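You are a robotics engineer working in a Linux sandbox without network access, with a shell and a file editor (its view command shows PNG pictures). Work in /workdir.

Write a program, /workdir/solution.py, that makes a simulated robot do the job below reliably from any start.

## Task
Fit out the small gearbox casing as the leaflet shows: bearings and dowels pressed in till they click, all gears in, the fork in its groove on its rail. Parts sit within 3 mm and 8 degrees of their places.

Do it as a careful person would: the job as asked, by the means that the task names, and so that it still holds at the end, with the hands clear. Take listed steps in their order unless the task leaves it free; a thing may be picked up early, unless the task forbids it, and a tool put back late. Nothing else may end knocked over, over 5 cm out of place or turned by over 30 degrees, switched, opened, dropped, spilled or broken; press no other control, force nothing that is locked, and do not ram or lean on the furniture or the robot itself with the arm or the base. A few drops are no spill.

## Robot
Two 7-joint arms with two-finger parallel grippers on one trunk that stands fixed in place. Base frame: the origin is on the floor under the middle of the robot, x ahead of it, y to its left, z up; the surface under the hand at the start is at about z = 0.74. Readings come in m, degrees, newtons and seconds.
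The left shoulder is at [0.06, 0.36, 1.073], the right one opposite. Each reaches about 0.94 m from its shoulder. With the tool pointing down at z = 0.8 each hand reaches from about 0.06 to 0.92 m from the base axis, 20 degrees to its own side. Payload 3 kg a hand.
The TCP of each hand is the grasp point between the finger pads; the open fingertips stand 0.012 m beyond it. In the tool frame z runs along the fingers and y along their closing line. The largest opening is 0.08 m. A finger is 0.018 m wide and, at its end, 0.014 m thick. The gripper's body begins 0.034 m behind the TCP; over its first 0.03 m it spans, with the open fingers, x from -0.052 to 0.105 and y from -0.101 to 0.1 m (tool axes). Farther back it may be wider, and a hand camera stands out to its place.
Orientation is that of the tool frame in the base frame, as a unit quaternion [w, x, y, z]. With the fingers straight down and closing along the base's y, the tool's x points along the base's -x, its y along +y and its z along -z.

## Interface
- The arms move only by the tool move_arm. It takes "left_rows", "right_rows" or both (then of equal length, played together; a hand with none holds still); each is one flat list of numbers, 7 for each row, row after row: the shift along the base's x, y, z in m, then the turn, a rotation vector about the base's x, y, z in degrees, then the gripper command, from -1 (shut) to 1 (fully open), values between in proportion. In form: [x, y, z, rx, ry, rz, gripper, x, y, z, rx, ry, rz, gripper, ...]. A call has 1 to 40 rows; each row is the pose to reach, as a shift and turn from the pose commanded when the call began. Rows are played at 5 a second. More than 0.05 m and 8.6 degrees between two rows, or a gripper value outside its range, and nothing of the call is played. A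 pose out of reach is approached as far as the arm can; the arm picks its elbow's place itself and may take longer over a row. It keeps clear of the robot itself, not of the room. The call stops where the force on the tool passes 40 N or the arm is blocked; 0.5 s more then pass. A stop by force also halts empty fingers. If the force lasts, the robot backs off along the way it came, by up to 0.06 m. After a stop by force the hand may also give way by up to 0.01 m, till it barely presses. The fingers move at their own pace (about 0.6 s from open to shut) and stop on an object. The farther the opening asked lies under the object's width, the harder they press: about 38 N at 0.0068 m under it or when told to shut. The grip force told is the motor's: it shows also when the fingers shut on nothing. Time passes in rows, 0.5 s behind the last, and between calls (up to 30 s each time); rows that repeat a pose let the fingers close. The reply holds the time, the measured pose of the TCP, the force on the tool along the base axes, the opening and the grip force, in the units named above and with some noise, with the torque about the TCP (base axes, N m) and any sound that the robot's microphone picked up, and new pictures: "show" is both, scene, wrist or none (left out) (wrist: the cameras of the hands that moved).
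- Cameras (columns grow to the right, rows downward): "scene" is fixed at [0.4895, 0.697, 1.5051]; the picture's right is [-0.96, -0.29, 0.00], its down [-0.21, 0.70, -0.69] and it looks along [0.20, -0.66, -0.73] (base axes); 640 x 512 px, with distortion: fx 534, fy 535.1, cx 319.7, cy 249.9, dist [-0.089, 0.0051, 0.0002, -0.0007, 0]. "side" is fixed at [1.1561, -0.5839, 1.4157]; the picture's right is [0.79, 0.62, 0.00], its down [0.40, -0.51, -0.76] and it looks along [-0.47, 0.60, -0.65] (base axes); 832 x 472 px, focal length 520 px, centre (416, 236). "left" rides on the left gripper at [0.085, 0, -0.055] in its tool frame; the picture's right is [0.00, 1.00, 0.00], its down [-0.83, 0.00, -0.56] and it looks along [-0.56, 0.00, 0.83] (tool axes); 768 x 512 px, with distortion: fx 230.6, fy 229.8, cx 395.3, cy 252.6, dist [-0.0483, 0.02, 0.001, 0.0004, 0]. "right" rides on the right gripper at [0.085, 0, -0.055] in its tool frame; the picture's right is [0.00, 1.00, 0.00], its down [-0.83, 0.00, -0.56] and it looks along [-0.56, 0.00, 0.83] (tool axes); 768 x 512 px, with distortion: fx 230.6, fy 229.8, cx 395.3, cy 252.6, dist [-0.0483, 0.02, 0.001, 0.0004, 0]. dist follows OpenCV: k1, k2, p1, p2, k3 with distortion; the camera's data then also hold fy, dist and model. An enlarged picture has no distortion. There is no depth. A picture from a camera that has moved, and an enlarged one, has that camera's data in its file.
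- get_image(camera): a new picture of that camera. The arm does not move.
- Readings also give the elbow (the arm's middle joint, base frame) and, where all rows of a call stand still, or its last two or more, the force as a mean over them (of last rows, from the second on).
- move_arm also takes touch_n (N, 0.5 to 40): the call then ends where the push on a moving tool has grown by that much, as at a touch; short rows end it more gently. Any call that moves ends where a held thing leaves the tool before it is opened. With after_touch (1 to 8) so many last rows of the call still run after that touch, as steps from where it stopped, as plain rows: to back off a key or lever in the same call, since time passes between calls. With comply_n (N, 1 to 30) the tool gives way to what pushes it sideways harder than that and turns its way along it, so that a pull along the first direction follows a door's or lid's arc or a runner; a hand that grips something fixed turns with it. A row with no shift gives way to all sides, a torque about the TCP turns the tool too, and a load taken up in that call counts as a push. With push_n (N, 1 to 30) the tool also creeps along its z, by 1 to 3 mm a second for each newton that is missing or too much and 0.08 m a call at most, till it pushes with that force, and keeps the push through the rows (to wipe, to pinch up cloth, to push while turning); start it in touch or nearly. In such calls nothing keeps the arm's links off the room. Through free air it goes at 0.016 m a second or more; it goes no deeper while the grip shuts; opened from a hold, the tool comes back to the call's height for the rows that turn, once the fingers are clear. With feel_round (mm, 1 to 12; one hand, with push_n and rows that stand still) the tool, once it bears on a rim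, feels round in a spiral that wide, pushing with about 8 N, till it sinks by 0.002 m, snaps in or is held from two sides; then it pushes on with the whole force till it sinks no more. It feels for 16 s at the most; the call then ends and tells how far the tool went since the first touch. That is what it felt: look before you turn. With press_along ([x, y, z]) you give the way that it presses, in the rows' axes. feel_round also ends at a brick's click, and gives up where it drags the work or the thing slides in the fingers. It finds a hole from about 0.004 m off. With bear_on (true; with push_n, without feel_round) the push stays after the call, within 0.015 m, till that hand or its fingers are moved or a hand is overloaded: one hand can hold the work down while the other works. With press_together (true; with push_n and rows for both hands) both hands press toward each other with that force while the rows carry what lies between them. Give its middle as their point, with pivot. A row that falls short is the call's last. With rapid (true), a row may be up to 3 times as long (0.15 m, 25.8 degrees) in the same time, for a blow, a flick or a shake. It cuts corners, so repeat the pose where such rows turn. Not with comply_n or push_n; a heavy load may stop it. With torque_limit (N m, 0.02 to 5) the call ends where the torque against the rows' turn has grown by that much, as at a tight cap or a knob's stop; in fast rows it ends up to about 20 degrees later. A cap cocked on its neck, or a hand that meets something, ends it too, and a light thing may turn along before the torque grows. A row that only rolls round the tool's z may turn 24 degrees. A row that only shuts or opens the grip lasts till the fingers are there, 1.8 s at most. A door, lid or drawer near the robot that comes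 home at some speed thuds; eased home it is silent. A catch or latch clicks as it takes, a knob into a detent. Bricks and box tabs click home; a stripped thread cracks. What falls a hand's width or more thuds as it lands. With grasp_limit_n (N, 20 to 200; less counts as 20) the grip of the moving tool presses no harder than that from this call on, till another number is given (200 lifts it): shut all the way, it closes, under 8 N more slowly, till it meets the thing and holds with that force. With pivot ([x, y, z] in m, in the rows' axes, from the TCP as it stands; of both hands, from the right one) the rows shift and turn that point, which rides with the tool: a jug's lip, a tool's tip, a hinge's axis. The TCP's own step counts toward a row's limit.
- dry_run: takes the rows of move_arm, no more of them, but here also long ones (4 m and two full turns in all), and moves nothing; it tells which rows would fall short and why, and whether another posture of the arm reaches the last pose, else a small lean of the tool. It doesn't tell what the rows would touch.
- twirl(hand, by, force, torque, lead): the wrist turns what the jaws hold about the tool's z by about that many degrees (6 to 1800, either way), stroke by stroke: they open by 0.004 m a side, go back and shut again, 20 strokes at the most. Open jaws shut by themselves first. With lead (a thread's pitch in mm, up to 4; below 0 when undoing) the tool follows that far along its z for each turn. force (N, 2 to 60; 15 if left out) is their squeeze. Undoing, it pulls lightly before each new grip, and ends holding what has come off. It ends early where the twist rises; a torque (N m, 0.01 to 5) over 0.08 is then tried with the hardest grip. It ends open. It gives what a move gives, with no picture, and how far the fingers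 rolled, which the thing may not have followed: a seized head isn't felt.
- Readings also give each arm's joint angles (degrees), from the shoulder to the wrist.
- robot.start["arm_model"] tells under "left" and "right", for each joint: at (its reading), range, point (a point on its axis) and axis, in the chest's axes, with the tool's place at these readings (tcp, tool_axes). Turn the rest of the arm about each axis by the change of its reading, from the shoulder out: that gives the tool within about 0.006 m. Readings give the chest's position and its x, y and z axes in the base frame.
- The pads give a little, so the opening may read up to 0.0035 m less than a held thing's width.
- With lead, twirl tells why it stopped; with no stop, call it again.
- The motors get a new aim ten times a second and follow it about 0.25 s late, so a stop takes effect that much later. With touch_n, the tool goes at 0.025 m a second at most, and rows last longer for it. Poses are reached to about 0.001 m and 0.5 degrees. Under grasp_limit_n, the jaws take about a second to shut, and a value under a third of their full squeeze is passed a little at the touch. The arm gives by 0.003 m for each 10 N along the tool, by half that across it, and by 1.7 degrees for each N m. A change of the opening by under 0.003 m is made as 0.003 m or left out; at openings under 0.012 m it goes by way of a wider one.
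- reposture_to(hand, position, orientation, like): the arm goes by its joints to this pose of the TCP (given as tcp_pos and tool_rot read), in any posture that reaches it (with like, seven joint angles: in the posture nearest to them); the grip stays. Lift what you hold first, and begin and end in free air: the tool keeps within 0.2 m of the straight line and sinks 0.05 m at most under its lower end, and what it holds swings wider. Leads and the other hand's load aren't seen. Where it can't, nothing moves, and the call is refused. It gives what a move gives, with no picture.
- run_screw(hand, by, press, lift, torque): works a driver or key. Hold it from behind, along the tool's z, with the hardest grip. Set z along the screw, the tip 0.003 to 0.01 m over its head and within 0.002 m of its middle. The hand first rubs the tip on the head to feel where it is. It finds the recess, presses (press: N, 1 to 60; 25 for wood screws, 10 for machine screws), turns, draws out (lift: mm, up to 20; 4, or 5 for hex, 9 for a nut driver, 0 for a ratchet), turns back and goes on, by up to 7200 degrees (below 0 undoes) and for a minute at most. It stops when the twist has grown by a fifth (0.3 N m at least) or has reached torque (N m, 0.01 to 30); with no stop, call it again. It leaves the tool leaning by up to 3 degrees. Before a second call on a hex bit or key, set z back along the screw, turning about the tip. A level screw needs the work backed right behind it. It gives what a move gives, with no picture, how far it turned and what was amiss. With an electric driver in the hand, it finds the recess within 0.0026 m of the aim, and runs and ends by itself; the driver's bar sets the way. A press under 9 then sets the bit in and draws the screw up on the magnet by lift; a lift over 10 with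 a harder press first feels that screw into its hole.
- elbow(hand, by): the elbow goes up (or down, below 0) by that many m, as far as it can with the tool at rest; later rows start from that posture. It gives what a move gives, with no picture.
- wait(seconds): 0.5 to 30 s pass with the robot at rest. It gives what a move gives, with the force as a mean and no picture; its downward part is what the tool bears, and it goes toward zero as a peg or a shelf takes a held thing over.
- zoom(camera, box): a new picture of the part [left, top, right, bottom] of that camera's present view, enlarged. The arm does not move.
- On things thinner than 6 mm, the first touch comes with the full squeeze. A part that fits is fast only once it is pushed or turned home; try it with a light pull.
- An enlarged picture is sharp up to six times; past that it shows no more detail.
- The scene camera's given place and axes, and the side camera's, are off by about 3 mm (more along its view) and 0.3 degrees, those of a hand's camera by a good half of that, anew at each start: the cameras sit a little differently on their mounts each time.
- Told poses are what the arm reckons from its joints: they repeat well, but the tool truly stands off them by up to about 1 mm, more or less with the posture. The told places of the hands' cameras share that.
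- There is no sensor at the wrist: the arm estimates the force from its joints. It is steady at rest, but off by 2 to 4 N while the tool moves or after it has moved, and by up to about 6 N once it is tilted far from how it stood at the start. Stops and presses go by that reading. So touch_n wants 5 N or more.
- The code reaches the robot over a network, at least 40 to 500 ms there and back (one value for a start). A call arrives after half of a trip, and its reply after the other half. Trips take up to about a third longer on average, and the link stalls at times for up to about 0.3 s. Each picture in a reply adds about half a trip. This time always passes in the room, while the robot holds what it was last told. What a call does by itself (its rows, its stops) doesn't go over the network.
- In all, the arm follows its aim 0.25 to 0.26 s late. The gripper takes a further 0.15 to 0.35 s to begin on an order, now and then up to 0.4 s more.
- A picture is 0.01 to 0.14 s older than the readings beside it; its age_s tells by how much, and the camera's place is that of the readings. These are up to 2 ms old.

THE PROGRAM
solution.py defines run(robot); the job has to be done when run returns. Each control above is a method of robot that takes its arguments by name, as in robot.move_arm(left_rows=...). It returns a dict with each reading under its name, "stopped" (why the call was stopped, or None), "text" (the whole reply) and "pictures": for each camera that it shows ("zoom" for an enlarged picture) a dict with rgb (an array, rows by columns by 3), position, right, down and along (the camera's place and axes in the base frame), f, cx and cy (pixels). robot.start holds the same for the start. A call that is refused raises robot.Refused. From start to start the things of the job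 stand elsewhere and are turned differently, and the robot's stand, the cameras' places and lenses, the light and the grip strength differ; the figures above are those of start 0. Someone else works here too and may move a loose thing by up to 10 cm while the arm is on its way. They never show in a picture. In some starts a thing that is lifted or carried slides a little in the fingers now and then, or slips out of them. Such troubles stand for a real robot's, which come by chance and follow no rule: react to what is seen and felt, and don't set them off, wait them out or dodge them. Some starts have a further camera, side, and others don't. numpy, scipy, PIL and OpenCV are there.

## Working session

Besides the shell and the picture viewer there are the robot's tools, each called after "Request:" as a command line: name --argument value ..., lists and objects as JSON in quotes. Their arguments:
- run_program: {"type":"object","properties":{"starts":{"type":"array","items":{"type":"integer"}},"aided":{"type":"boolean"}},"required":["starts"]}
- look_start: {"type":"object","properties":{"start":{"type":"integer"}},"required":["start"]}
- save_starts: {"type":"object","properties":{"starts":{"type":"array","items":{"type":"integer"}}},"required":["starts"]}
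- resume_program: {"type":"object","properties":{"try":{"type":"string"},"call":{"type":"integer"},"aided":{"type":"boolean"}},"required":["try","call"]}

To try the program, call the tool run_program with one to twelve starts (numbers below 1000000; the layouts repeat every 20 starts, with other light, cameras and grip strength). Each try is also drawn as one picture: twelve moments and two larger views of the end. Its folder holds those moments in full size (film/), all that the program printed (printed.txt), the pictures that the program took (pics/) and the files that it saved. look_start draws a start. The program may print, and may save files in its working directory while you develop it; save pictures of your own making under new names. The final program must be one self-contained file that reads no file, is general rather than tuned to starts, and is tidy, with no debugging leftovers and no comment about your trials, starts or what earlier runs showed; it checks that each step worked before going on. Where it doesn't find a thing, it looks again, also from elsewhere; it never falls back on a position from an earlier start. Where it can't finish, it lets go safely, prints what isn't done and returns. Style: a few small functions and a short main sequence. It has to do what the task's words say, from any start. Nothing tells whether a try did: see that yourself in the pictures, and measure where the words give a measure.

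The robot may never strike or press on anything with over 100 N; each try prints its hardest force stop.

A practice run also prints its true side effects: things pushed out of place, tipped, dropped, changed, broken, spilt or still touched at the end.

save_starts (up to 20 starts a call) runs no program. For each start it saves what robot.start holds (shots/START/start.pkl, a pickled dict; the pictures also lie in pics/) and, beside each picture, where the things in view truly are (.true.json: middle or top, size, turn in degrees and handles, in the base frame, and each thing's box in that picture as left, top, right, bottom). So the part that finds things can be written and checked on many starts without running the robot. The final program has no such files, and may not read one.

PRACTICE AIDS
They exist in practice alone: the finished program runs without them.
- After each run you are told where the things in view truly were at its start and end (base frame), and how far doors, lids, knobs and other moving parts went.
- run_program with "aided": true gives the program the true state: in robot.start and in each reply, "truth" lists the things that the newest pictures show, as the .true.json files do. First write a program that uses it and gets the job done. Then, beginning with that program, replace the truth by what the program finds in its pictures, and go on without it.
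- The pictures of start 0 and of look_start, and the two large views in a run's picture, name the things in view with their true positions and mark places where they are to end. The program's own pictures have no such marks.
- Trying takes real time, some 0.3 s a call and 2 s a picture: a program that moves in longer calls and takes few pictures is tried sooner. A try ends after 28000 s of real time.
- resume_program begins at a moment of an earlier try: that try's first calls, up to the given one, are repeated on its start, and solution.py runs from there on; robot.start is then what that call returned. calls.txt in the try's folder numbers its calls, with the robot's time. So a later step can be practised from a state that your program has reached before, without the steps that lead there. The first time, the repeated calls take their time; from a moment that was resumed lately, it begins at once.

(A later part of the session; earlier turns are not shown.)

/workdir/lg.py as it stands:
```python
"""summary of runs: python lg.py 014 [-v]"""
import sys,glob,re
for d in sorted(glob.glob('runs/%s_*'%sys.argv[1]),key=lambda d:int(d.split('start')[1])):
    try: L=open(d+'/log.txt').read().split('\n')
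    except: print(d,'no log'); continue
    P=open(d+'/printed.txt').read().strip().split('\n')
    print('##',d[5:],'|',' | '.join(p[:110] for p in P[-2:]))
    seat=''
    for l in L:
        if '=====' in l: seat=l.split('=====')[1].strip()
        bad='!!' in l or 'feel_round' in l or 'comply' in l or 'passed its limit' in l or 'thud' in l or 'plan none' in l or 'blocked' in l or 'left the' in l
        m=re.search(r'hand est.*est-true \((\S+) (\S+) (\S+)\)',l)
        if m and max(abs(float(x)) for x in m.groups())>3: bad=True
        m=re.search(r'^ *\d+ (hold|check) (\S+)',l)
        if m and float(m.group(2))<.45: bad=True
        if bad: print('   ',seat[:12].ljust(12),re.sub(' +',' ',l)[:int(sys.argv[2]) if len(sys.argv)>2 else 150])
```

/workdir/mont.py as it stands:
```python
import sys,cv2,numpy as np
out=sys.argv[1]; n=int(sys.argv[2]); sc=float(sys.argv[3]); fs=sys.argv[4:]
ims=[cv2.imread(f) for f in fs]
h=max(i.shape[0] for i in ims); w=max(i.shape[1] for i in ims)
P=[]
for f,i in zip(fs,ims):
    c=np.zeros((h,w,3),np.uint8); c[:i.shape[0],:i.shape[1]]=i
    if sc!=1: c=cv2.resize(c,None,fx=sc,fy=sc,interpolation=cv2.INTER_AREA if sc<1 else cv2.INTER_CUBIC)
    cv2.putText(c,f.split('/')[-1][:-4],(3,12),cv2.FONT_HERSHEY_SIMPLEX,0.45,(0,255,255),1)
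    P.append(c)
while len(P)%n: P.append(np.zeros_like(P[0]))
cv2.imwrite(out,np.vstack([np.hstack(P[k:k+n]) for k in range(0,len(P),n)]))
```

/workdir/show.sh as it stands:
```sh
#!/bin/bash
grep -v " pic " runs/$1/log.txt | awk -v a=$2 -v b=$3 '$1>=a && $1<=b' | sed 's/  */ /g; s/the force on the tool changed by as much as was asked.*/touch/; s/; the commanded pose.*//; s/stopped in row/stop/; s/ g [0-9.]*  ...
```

```bash
cd /workdir; python lg.py 028 150 | grep -A12 start165 | head -14; grep -n "=====" runs/028_start165/log.txt; ./show.sh 028_start165 270 480 190; grep " pic " runs/028_start165/log.txt | awk '$1>270 && $1<500'
```

```text
## 028_start165 | All parts are fitted. | fitted 12 clock 721.0 cpu 82 calls 418
    middle beari  120 mv l 14 at (490.1 -137.2 829.3) err (-134.6 -193.0 -8.3) 58.99 F (-2.20 -0.60 -0.90) w 0.00 g 19.90 q [33,39,17,102,-16,41,58] stopped in row 5 (
    middle beari  120 !! again: the hand was stopped on its way
    middle beari  120 !! the hand was stopped on its way
    middle beari  160 mv r 10 push_n,press_along at (625.2 54.3 791.9) err (0.66 -0.07 -1.82) 0.00 F (0.00 -0.30 -0.90) w 0.00 g 0.60 q [27,49,11,88,-12,44,-17] heard:
    layshaft      277 plan none
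    layshaft      349 hand est (626.9 58.6 853.6) tilt 10.81 low 55.89 est-true (-2.08 11.6 -7.4) true tilt 89.00
    layshaft      352 hand est (624.9 55.8 862.6) tilt 0.40 low 65.00 est-true (-3.06 9.8 -8.4) true tilt 90.00
    layshaft      358 hand est (623.2 56.0 827.6) tilt 0.15 low 29.86 est-true (-2.83 10.0 -9.4) true tilt 89.00
    drive shaft   437 mv l 5 push_n,feel_round,press_along at (627.9 9.7 858.0) err (2.50 0.80 -0.70) 0.00 F (-1.10 -1.10 -2.70) w 14.00 g 27.70 q [10,39,25,98,-20,48,
    drive shaft   437 !! again: the drive shaft did not go in
    near dowel    638 plan none
## 028_start166 | All parts are fitted. | fitted 12 clock 702.9 cpu 86 calls 388
22:   65 ===== red bearing
53:  107 ===== middle bearing
65:  123 ===== middle bearing
95:  162 ===== third bearing
128:  213 ===== ring magnet
154:  237 ===== final drive wheel
181:  267 ===== layshaft
194:  316 ===== layshaft
232:  370 ===== reverse gear
260:  400 ===== drive shaft
304:  455 ===== selector fork
332:  497 ===== selector rail
360:  534 ===== far dowel
389:  578 ===== far dowel
421:  629 ===== near dowel
432:  668 ===== near dowel
 270 seen layshaft 0.67 (152.6 161.6 27.8) t59
 277 seen layshaft 1.07 (155.8 161.4 26.4) t136; layshaft 0.67 (80.0 176.1 40.4) t113
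 277 plan none
 290 close wide 0.78
 290 close layshaft 0.78 (-1.56 -0.28 -0.73) 133.53
 290 part est (773.6 216.0 771.2) tilt 133.17 low -0.61 est-true (-0.39 1.04 1.23) true tilt 133.00
 290 turn over
 297 mv l 6 touch_n at (753.1 213.0 790.7) err (-0.15 0.31 0.28) 0.00 F (-0.60 -0.80 0.20) w 19.10 
 312 mv l 6 touch_n at (524.9 114.1 790.0) err (0.40 -0.12 0.10) 0.00 F (-1.50 -0.30 -3.60) w 10.80 
 316 ===== layshaft
 326 untwisted left (-17.8 -39.8 -0.60 162.7 -0.60 57.0 -17.9)
 331 seen reverse gear 1.10 (-120.3 -22.5 25.3) t0; selector rail 0.93 (-94.6 160.0 100.8) t0; layshaft 0.77 (-128.2 85.5 52.6) t32; layshaft 0.65 (-18.3 103.4 56.2) t12
 331 plan 0.8 l pick(y36 t2) place(y30 t30) -> layshaft contact 17.5
 340 close wide 0.59
 340 close layshaft 0.75 (-1.34 -2.31 -2.87) 38.61
 340 part est (499.7 143.5 782.7) tilt 38.75 low -1.84 est-true (-4.31 8.5 2.72) true tilt 90.00
 340 plan 0.9 l pick(y43 t1) place(y45 t40) -> layshaft contact 16.5
 344 mv l 6 touch_n at (484.9 129.6 808.1) err (0.55 -0.72 -0.35) 0.00 F (-1.00 -0.40 -0.40) w 20.50 
 349 hold 0.78 shift (-2.08 0.05 -9.0) rot (0.06 -10.9 0.09) w 11.90
 349 hand est (626.9 58.6 853.6) tilt 10.81 low 55.89 est-true (-2.08 11.6 -7.4) true tilt 89.00
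 349 refit (-0.14 -0.23 0.25) -0.12 0.10 0.52
 349 replan 0.86
 352 hold 0.98 shift (-0.03 0.00 -0.01) rot (0.03 0.03 -0.00) w 11.90
 352 hand est (624.9 55.8 862.6) tilt 0.40 low 65.00 est-true (-3.06 9.8 -8.4) true tilt 90.00
 352 refit (-0.12 0.01 0.18) -0.10 0.08 0.53
 358 mv l 8 touch_n at (627.5 59.2 868.6) err (-0.97 -0.05 -0.16) 0.00 F (-0.40 -1.90 -3.90) w 11.90 
 358 hold 0.83 shift (0.01 0.05 -0.05) rot (0.04 0.07 0.00) w 11.90
 358 hand est (623.2 56.0 827.6) tilt 0.15 low 29.86 est-true (-2.83 10.0 -9.4) true tilt 89.00
 358 refit (0.05 -0.13 -0.01) -0.16 0.11 0.49
 361 over est (624.3 55.8 820.7) tilt 0.00 low 23.00
 364 mv l 12 touch_n at (628.3 57.2 842.0) err (0.66 -1.86 1.34) 0.00 F (0.30 -6.2 -3.00) w 11.90 
 367 mv l 10 push_n,press_along at (628.3 57.2 840.3) err (0.00 0.00 -1.70) 0.00 F (0.70 -6.8 -0.80) w 11.90 
 367 depth (0.66 -1.86 -0.36)
 370 mv l 4 at (627.9 59.3 880.2) err (-0.40 2.10 -2.10) 0.00 F (-0.80 -1.60 -2.60) w 18.70 
 370 refit (-0.08 0.01 0.01) -0.08 0.12 0.52
 370 check 0.89 (0.09 -0.70 0.56) 0.83
 370 check est (624.2 55.2 799.8) tilt 0.83 low 1.98 est-true (-1.75 14.2 -8.2) true tilt 90.00
 370 ===== reverse gear
 373 seen reverse gear 1.10 (-119.9 -23.0 25.5) t1
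 373 plan 0.7 l pick(y0 t1) place(y-75 t0) -> reverse gear contact 8.5
 376 close reverse gear 1.04 (0.31 0.19 -1.06) 0.45
 376 part est (504.4 33.3 759.1) tilt 0.00 low 0.41 est-true (-0.56 1.28 1.15) true tilt 0.00
 376 plan 0.6 l pick(y0 t0) place(y-75 t0) -> reverse gear contact 9.0
 380 mv l 6 touch_n at (504.4 33.3 767.1) err (-0.06 -0.44 0.71) 0.00 F (-1.90 -1.00 0.30) w 39.60 
 385 hold 0.92 shift (0.15 0.04 -0.41) rot (0.03 0.10 0.00) w 32.40
 385 hand est (657.9 9.3 870.3) tilt 0.23 low 103.50 est-true (-0.09 1.26 1.31) true tilt 0.00
 385 refit (0.61 0.42 -0.07) -0.05 0.05 0.49
 389 mv l 8 touch_n at (658.7 10.2 843.7) err (0.46 0.20 0.17) 0.00 F (-0.60 -0.60 -0.80) w 32.40 
 389 hold 0.92 shift (0.18 0.04 -0.12) rot (0.03 -0.13 0.01) w 32.40
 389 hand est (659.1 10.1 835.1) tilt 0.11 low 68.36 est-true (-0.86 1.11 1.07) true tilt 0.00
 389 refit (-0.06 -0.04 -0.18) -0.05 0.04 0.44
 391 over est (658.7 10.0 828.1) tilt 0.00 low 61.60
 394 mv l 12 touch_n at (658.8 10.2 817.8) err (0.15 -0.10 1.69) 0.00 F (-2.60 -0.20 4.50) w 32.00 
 396 mv l 10 push_n,press_along at (658.8 10.2 817.8) err (0.00 0.00 -0.80) 0.00 F (-2.40 0.30 5.00) w 32.00 
 396 depth (0.15 -0.10 1.69)
 400 mv l 4 at (658.7 10.3 857.3) err (-0.10 0.10 -2.50) 0.00 F (-0.80 -1.00 -1.50) w 39.20 
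 400 check 1.08 (0.21 0.12 0.65) 0.16
 400 check est (659.0 10.1 807.8) tilt 0.16 low 41.20 est-true (-0.05 1.10 0.75) true tilt 0.00
 400 ===== drive shaft
 404 seen drive shaft 1.18 (-73.5 343.6 74.3) t1
 404 plan 0.4 l pick(y0 t1) place(y-0 t0) -> drive shaft contact 16.5
 406 close drive shaft 0.98 (0.05 0.03 0.10) 0.25
 406 part est (551.4 400.0 790.0) tilt 0.00 low -0.48 est-true (-0.60 0.96 0.02) true tilt 0.00
 406 plan 0.3 l pick(y0 t0) place(y-0 t0) -> drive shaft contact 16.5
 410 mv l 6 touch_n at (551.4 400.0 832.5) err (-0.21 0.48 0.18) 0.00 F (-0.70 -0.90 0.00) w 20.90 
 418 hold 1.00 shift (-0.21 0.03 0.19) rot (0.04 -0.66 0.01) w 14.00
 418 hand est (624.2 10.4 876.1) tilt 0.38 low 65.54 est-true (-0.76 0.41 0.08) true tilt 0.00
 418 refit (-0.27 0.20 -0.23) -0.05 0.18 0.49
 424 mv l 8 touch_n at (624.7 10.3 882.6) err (0.02 0.05 -0.68) 0.00 F (-1.70 -1.00 -2.60) w 14.00 
 424 hold 0.93 shift (-0.11 0.04 0.07) rot (0.04 -0.27 0.00) w 14.00
 424 hand est (624.9 10.4 839.6) tilt 0.64 low 29.31 est-true (-1.12 1.44 -0.36) true tilt 0.00
 424 refit (0.12 -0.01 -0.02) -0.06 0.13 0.47
 426 over est (624.6 10.3 833.2) tilt 0.00 low 23.00
 429 mv l 12 touch_n at (625.6 8.9 858.8) err (0.65 -1.33 4.31) 0.00 F (-0.50 -2.10 -1.50) w 14.00 stop 12 (left hand): touch
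 430 mv l 4 touch_n at (625.4 8.9 858.7) err (0.45 -1.33 4.21) 0.00 F (-0.60 -3.90 4.30) w 14.00 
 433 mv l 10 push_n,press_along at (625.4 8.9 858.7) err (-0.10 0.20 0.10) 0.00 F (0.20 -3.90 1.10) w 14.00 
 437 mv l 5 FEEL at (627.9 9.7 858.0) err (2.50 0.80 -0.70) 0.00 F (-1.10 -1.10 -2.70) w 14.00 went: [0.0025, 0.0006, -0.0007] | stop 5 (left hand): it sank and bears again, or is held from 
 437 depth (2.95 -0.53 3.51)
 437 !! again: the drive shaft did not go in
 440 hold 1.02 shift (-0.28 0.03 0.19) rot (0.13 1.05 -0.06) w 14.00
 440 hand est (623.2 10.8 875.4) tilt 1.44 low 65.06 est-true (-0.83 0.75 0.43) true tilt 2.00
 440 refit (0.11 0.07 0.15) -0.07 0.16 0.50
 447 mv l 8 touch_n at (625.3 10.3 882.5) err (0.30 -0.41 0.12) 0.00 F (-0.70 -0.60 -3.40) w 14.00 
 447 hold 0.94 shift (0.03 0.04 -0.05) rot (0.14 0.14 -0.01) w 14.00
 447 hand est (625.2 9.8 840.6) tilt 0.04 low 30.18 est-true (-0.79 0.79 -0.42) true tilt 1.00
 447 refit (-0.02 -0.25 -0.02) -0.05 0.14 0.50
 449 over est (624.7 10.1 833.4) tilt 0.00 low 23.00
 452 mv l 12 touch_n at (624.8 9.7 855.4) err (-0.39 -0.38 0.90) 0.00 F (1.80 -1.20 -1.30) w 14.00 
 452 depth (-0.39 -0.38 0.90)
 455 check 1.05 (-0.74 -1.43 -0.78) 1.80
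 455 check est (624.1 9.4 811.1) tilt 1.80 low 0.58 est-true (-0.92 1.41 -0.89) true tilt 1.00
 455 ===== selector fork
 462 seen selector fork 1.06 (-24.1 -346.2 18.2) t1; dowel 1.24 (-16.1 -284.1 15.8) t92; dowel 0.98 (-78.3 -244.2 16.3) t91
 462 plan 1.5 r pick(y19 t1) place(y75 t0) -> selector fork contact 12.5
 466 close wide 0.84
 466 close selector fork 0.84 (-0.02 0.23 1.22) 1.41
 466 part est (604.4 -286.9 754.0) tilt 0.00 low 0.74 est-true (-0.60 -0.87 0.02) true tilt 1.00
 466 plan 1.4 r pick(y19 t0) place(y75 t0) -> selector fork contact 14.0
 471 mv r 6 touch_n at (587.8 -298.0 764.6) err (-0.63 0.04 0.11) 0.00 F (1.10 0.10 -0.60) w 27.00 
 476 hold 0.82 shift (0.41 0.03 0.15) rot (-0.01 1.46 -0.16) w 20.50
 476 hand est (624.6 -39.2 877.6) tilt 1.34 low 104.81 est-true (-0.43 -1.22 -0.38) true tilt 1.00
 476 refit (0.17 -1.91 -0.37) 0.14 0.10 0.42
  277       pic d047_seen call 176
  290       pic d048_close call 179
  331       pic d049_seen call 195
  340       pic d050_close call 198
  349       pic d051_hand call 203
  349       pic d052_casing call 204
  352       pic d053_hand call 206
  352       pic d054_casing call 207
  358       pic d055_hand call 211
  358       pic d056_casing call 212
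  370       pic d057_casing call 218
  370       pic d058_check call 219
  373       pic d059_seen call 221
  376       pic d060_close call 223
  385       pic d061_hand call 228
  385       pic d062_casing call 229
  389       pic d063_hand call 232
  389       pic d064_casing call 233
  400       pic d065_check call 239
  404       pic d066_seen call 241
  406       pic d067_close call 243
  418       pic d068_hand call 249
  418       pic d069_casing call 250
  424       pic d070_hand call 253
  424       pic d071_casing call 254
  440       pic d072_hand call 262
  440       pic d073_casing call 263
  447       pic d074_hand call 266
  447       pic d075_casing call 267
  455       pic d076_check call 272
  462       pic d077_seen call 275
  466       pic d078_close call 278
  476       pic d079_hand call 283
  476       pic d080_casing call 284
  481       pic d081_hand call 287
  481       pic d082_casing call 288
  497       pic d083_check call 296
```

View /workdir/runs/028_start165/film.png

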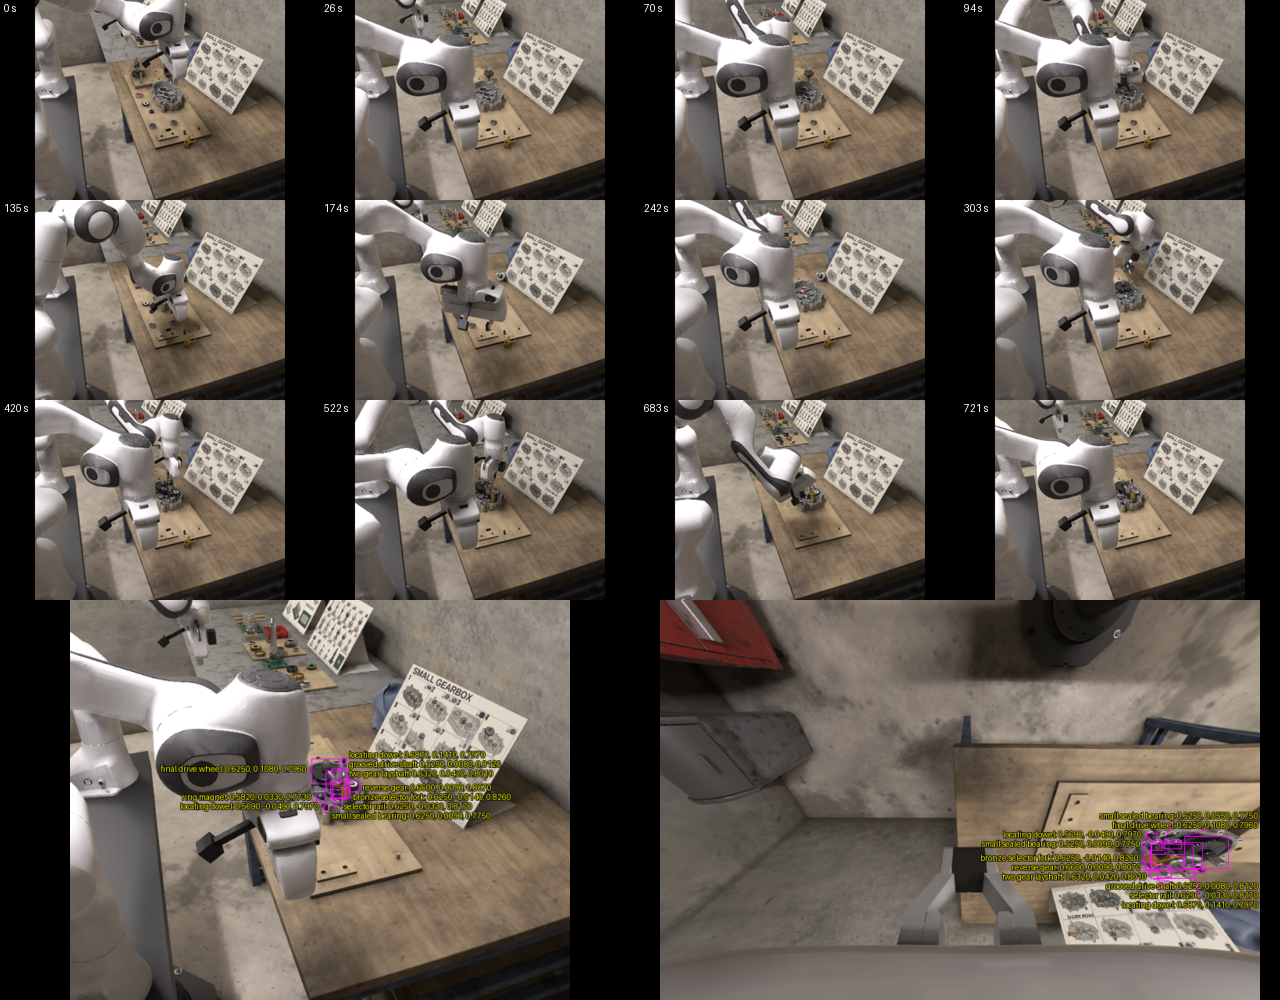

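```bash
cd /workdir; R=runs/028_start165; python mont.py m1.png 3 0.8 $R/d049_seen.jpg $R/d050_close.jpg $R/d051_hand.jpg $R/d053_hand.jpg $R/d055_hand.jpg $R/d058_check.jpg $R/d057_casing.jpg $R/d065_check.jpg $R/d083_check.jpg
```

```text
(no output)
```

View /workdir/m1.png

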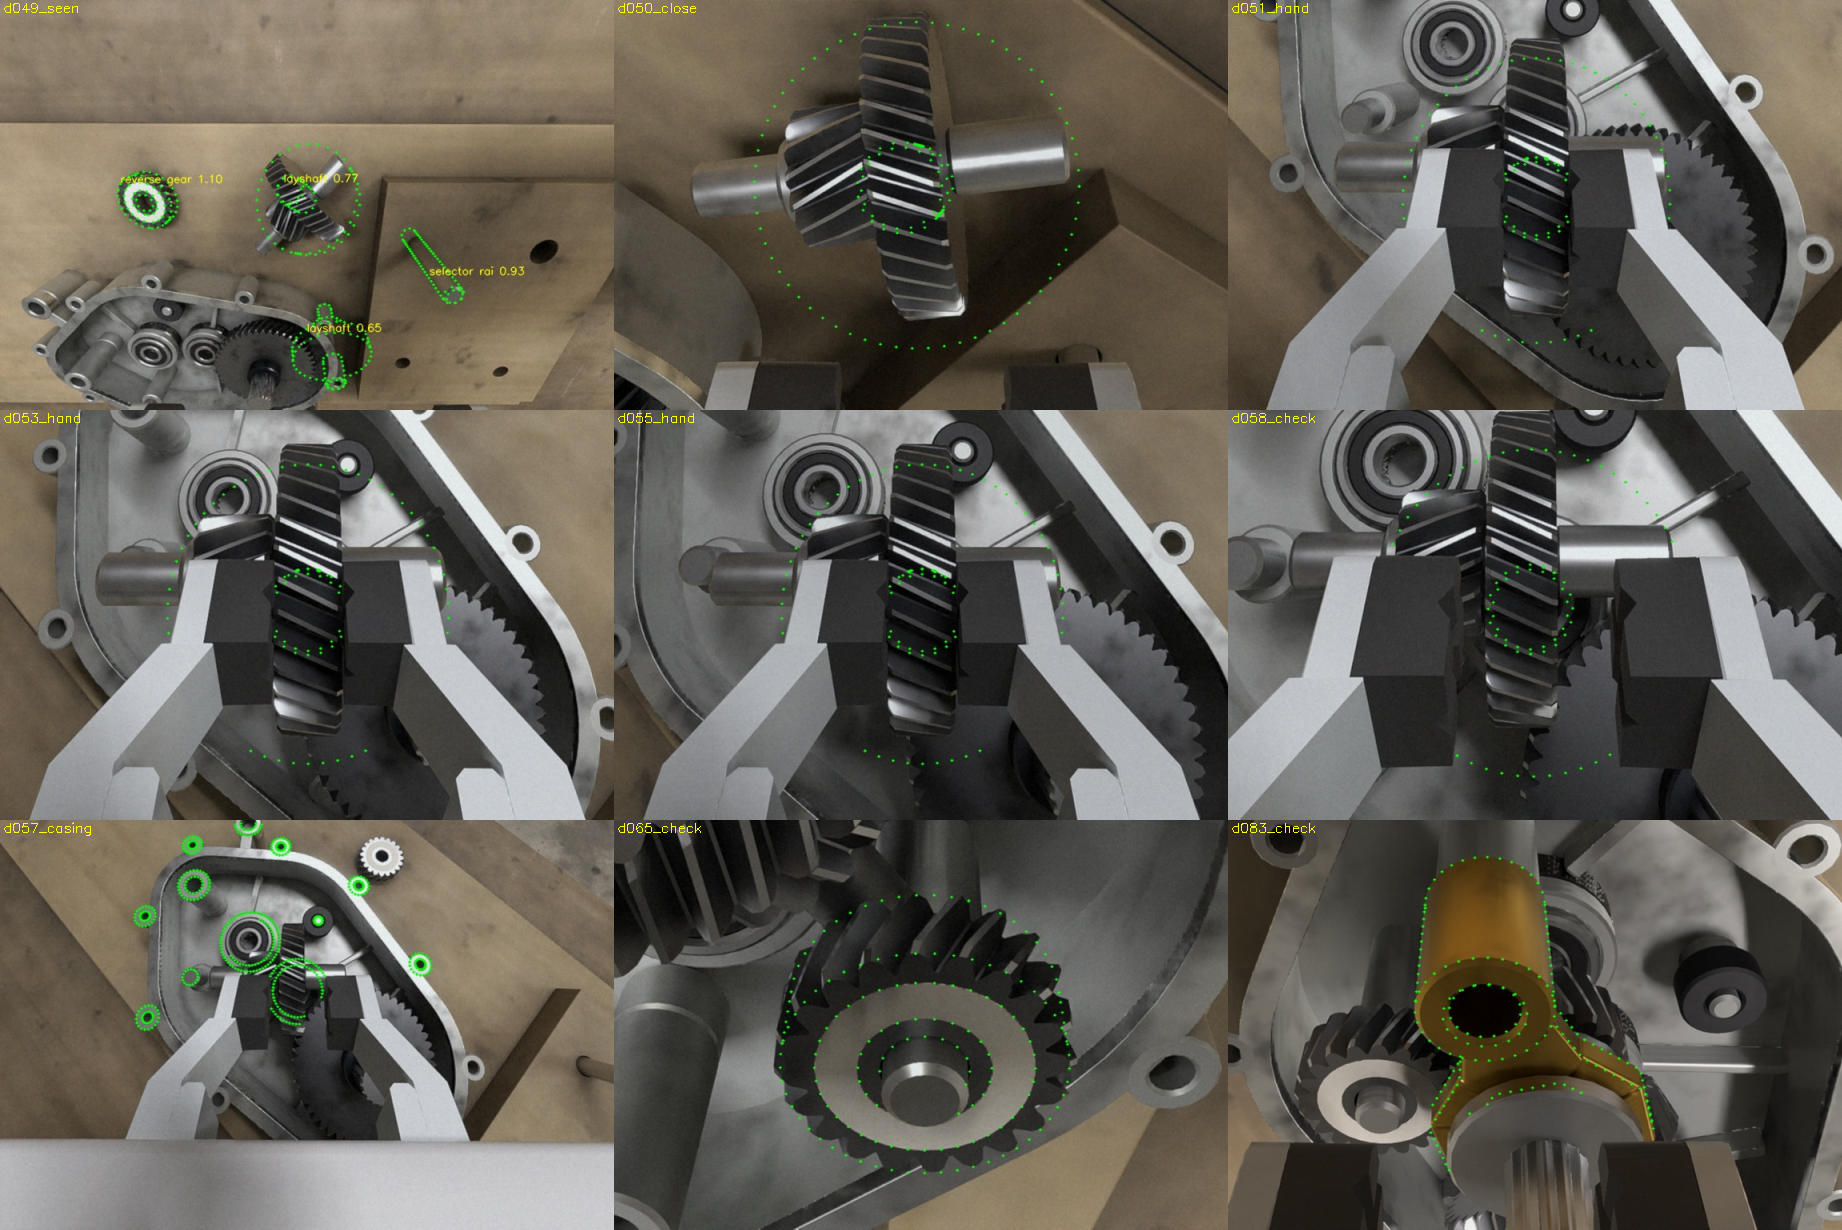

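```bash
cd /workdir; cat t4.py; cat t9.py; cat t10.py; ls runs | sed 's/_.*//' | uniq -c | tail -12; nproc
```

```text
import os,sys,glob,pickle,time,cv2,numpy as np
sys.path.insert(0,'/workdir'); os.chdir('/tmp'); import solution as S; os.chdir('/workdir')
from solution import *
S.note=lambda *a: print('   ',*map(S.fmt,a)); S.show=S.compare=lambda *a:None
def load(d,name):
    D=pickle.load(open(d+'/data.pkl','rb')); e=D[name]; P=dict(e['P'])
    P['rgb']=cv2.imread(sorted(glob.glob(d+'/pics/*_zoom.png'))[e['z']-1])[:,:,::-1].copy(); v=View(P); v.eye=e['eye']; return v,e
def bench(e,n):
    b=Bench.__new__(Bench); b.casing=Pose(*e['casing']); b.loose,b.filled,b.drops,b.doubted,b.lost=[],JOB[:n],[],[],None; return b
class A: pass
def arm(v,e):
    a=A(); a.pose=v.tool; a.width=min(e['width']); a.look=lambda *x,**k:v; a.plan=None; return a
if __name__=='__main__':
    d='runs/019_start54'
    v0,e0=load(d,'d029_seen'); b=bench(e0,3); P=[p for p in b.parts_in(v0,v0.ground_point((384,256),760),140) if p.kind is MAGNET]
    print([(p.score,p.pose.tilt) for p in P])
    v,e=load(d,'d030_close'); p=Part(MAGNET,Pose(*e['pose']).shifted((0.35,-0.25,2.96))); b.loose=[p]; t=time.time()
    a=arm(v,e); a.width=28; b.look_close(a,p,[v0]); print(p.pose.tilt,b.casing.inv()(p.middle),time.time()-t)
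    for name in 'd105_seen d107_seen d110_seen d121_seen d132_seen'.split():
        v,e=load(d,name); b=bench(e,9); b.drops=[Part(RAIL,b.casing*Pose((-95,160,110)))]; b.loose=[Part(DOWEL,Pose((0,0,0)))]*2; t=time.time()
        b.loose=b.parts_in(v,v.ground_point((384,256),760),210)
        print(name,'%.1fs'%(time.time()-t),[('%.2f'%p.score,b.casing.inv()(p.middle).round(),round(p.pose.tilt)) for p in b.noted(RAIL)])
    d='runs/019_start50'
    for name in sorted(n for n in pickle.load(open(d+'/data.pkl','rb')) if 'casing' in n)[5:9]:
        v,e=load(d,name); b=bench(e,1); a=arm(v,e); t=time.time(); b.look_at_casing(a,JOB[1]); print(name,'%.1fs'%(time.time()-t),b.casing.pos.round(1))
from t4 import *
import glob
K={k.name:k for k in (BIG_BEARING,SMALL_BEARING,MAGNET,REVERSE_GEAR,WHEEL,LAYSHAFT,DRIVE_SHAFT,FORK,RAIL,DOWEL)}
res=[]
def nh(arm,kind,hold,pose,frame,q): res.append((pose,q/kind.usual))
S.note_hold=nh
want=sys.argv[2] if len(sys.argv)>2 else 'selector fork'
for d in sorted(glob.glob('runs/'+sys.argv[1])):
    D=pickle.load(open(d+'/data.pkl','rb'))
    for name,e in D.items():
        if 'hand' in name and e['hold'][0]==want:
            v,e=load(d,name); a=arm(v,e); k=K[want]
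            a.width=min(e['width'],key=lambda w:abs(w-k.width)); h=Pose(*e['hold'][1]); h.rot=Rotation.from_matrix(h.rot).as_matrix()
            a.plan=Plan(0,a,k,None,h,None,None); t=time.time(); look_in_hand(a); p,q=res[-1]; old=Pose(*e['pose'])
            c=[20,0,14] if k is FORK else [0,0,round(k.shape.height+.6)/2]
            T=[np.array(t_['centre'])*1000 for t_ in e['truth'] if t_['name']==S.TRUE_NAME[want]]
            T=min(T,key=lambda x:np.linalg.norm(x-p(c))) if T else np.zeros(3)
            print(d[5:],name,'q %.2f'%q,'new-old',S.fmt(p(c)-old(c)),'ang %.1f'%p.angle_to(old),'new-true',S.fmt(p(c)-T),'old-true',S.fmt(old(c)-T),'%.1fs'%(time.time()-t))
            if len(sys.argv)>3:
                im=S.overlay(v,v.visible(k.shape,p,[(hand_screen(round(a.width)),a.pose)])); cv2.imwrite('/tmp/o_%s_%s.jpg'%(d[-3:],name[:4]),im[:,:,::-1])
from t4 import *
exec(open('x3.py').read().split('\n')[0])
def fake_arm(side,angles=None):
    a=Arm.__new__(Arm); a.side=side; a.sign=1 if side=='left' else -1; m=ARM_MODEL[side]; chest=Pose((0,0,1072.9))
    a.joints=list(zip(np.array(m['axis']),chest(1000*np.array(m['point'])))); a.zero,a.limits=np.array(m['at']),np.array(m['range']).T; a.limits[0,3]=STRETCHED_ELBOW
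    a.home=chest*Pose(1000*np.array(m['tcp']),np.transpose(m['tool_axes'])); a.shoulder=a.joints[0][1]; a.rest=Pose(a.shoulder+(300,100*a.sign,-50),DOWN); a.shunned=[]
    a.angles=np.array(PLAIN_POSTURE if angles is None else angles,float); p,r,_=a.forward(a.angles[None]); a.pose=Pose(p[0],r[0]); return a
def why(b,part,seat,arms):
    ways=list(pinches(b.relief(part),part)); relief=Relief(b.casing,[o for o in b.loose if o is not part]+b.fitted)
    print('pinches',len(ways),'min',min(w[0] for w in ways) if ways else None)
    for a in arms:
        for cost,pick,hold,angles in picks(a,ways):
            pl=list(places(relief,b.casing,seat,hold))
            if not pl: print(a.side,'pick %.1f'%cost,a.coords(pick).round(),'contact',contact(part.kind,hold),'no places'); continue
            goals=[b.casing*h*hold.inv() for _,h in pl]; st,an=a.rehearse(goals,starts=[pick]*len(goals),angles=angles)
            o=np.argsort(st+[c for c,_ in pl])[:2]
            print(a.side,'pick %.1f'%cost,a.coords(pick).round()[3:],'contact',contact(part.kind,hold),len(pl),[('%.1f+%.1f'%(pl[i][0],st[i]),a.coords(goals[i])[3:].round().tolist(),an[i].round().astype(int).tolist()) for i in o])
if __name__=='__main__':
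    d='runs/026_start121'; v,e=load(d,'d089_seen'); b=bench(e,11); b.loose=b.parts_in(v,v.ground_point((384,256),760),140); p=b.loose[0]
    print(p.pose.pos,p.pose.heading,p.pose.tilt)
    why(b,p,JOB[11],[fake_arm('left'),fake_arm('right')])
      1 017
      4 018
     12 019
     12 020
     12 021
      1 022
      1 023
     12 024
      1 025
     12 026
     12 027
     12 028
2
```

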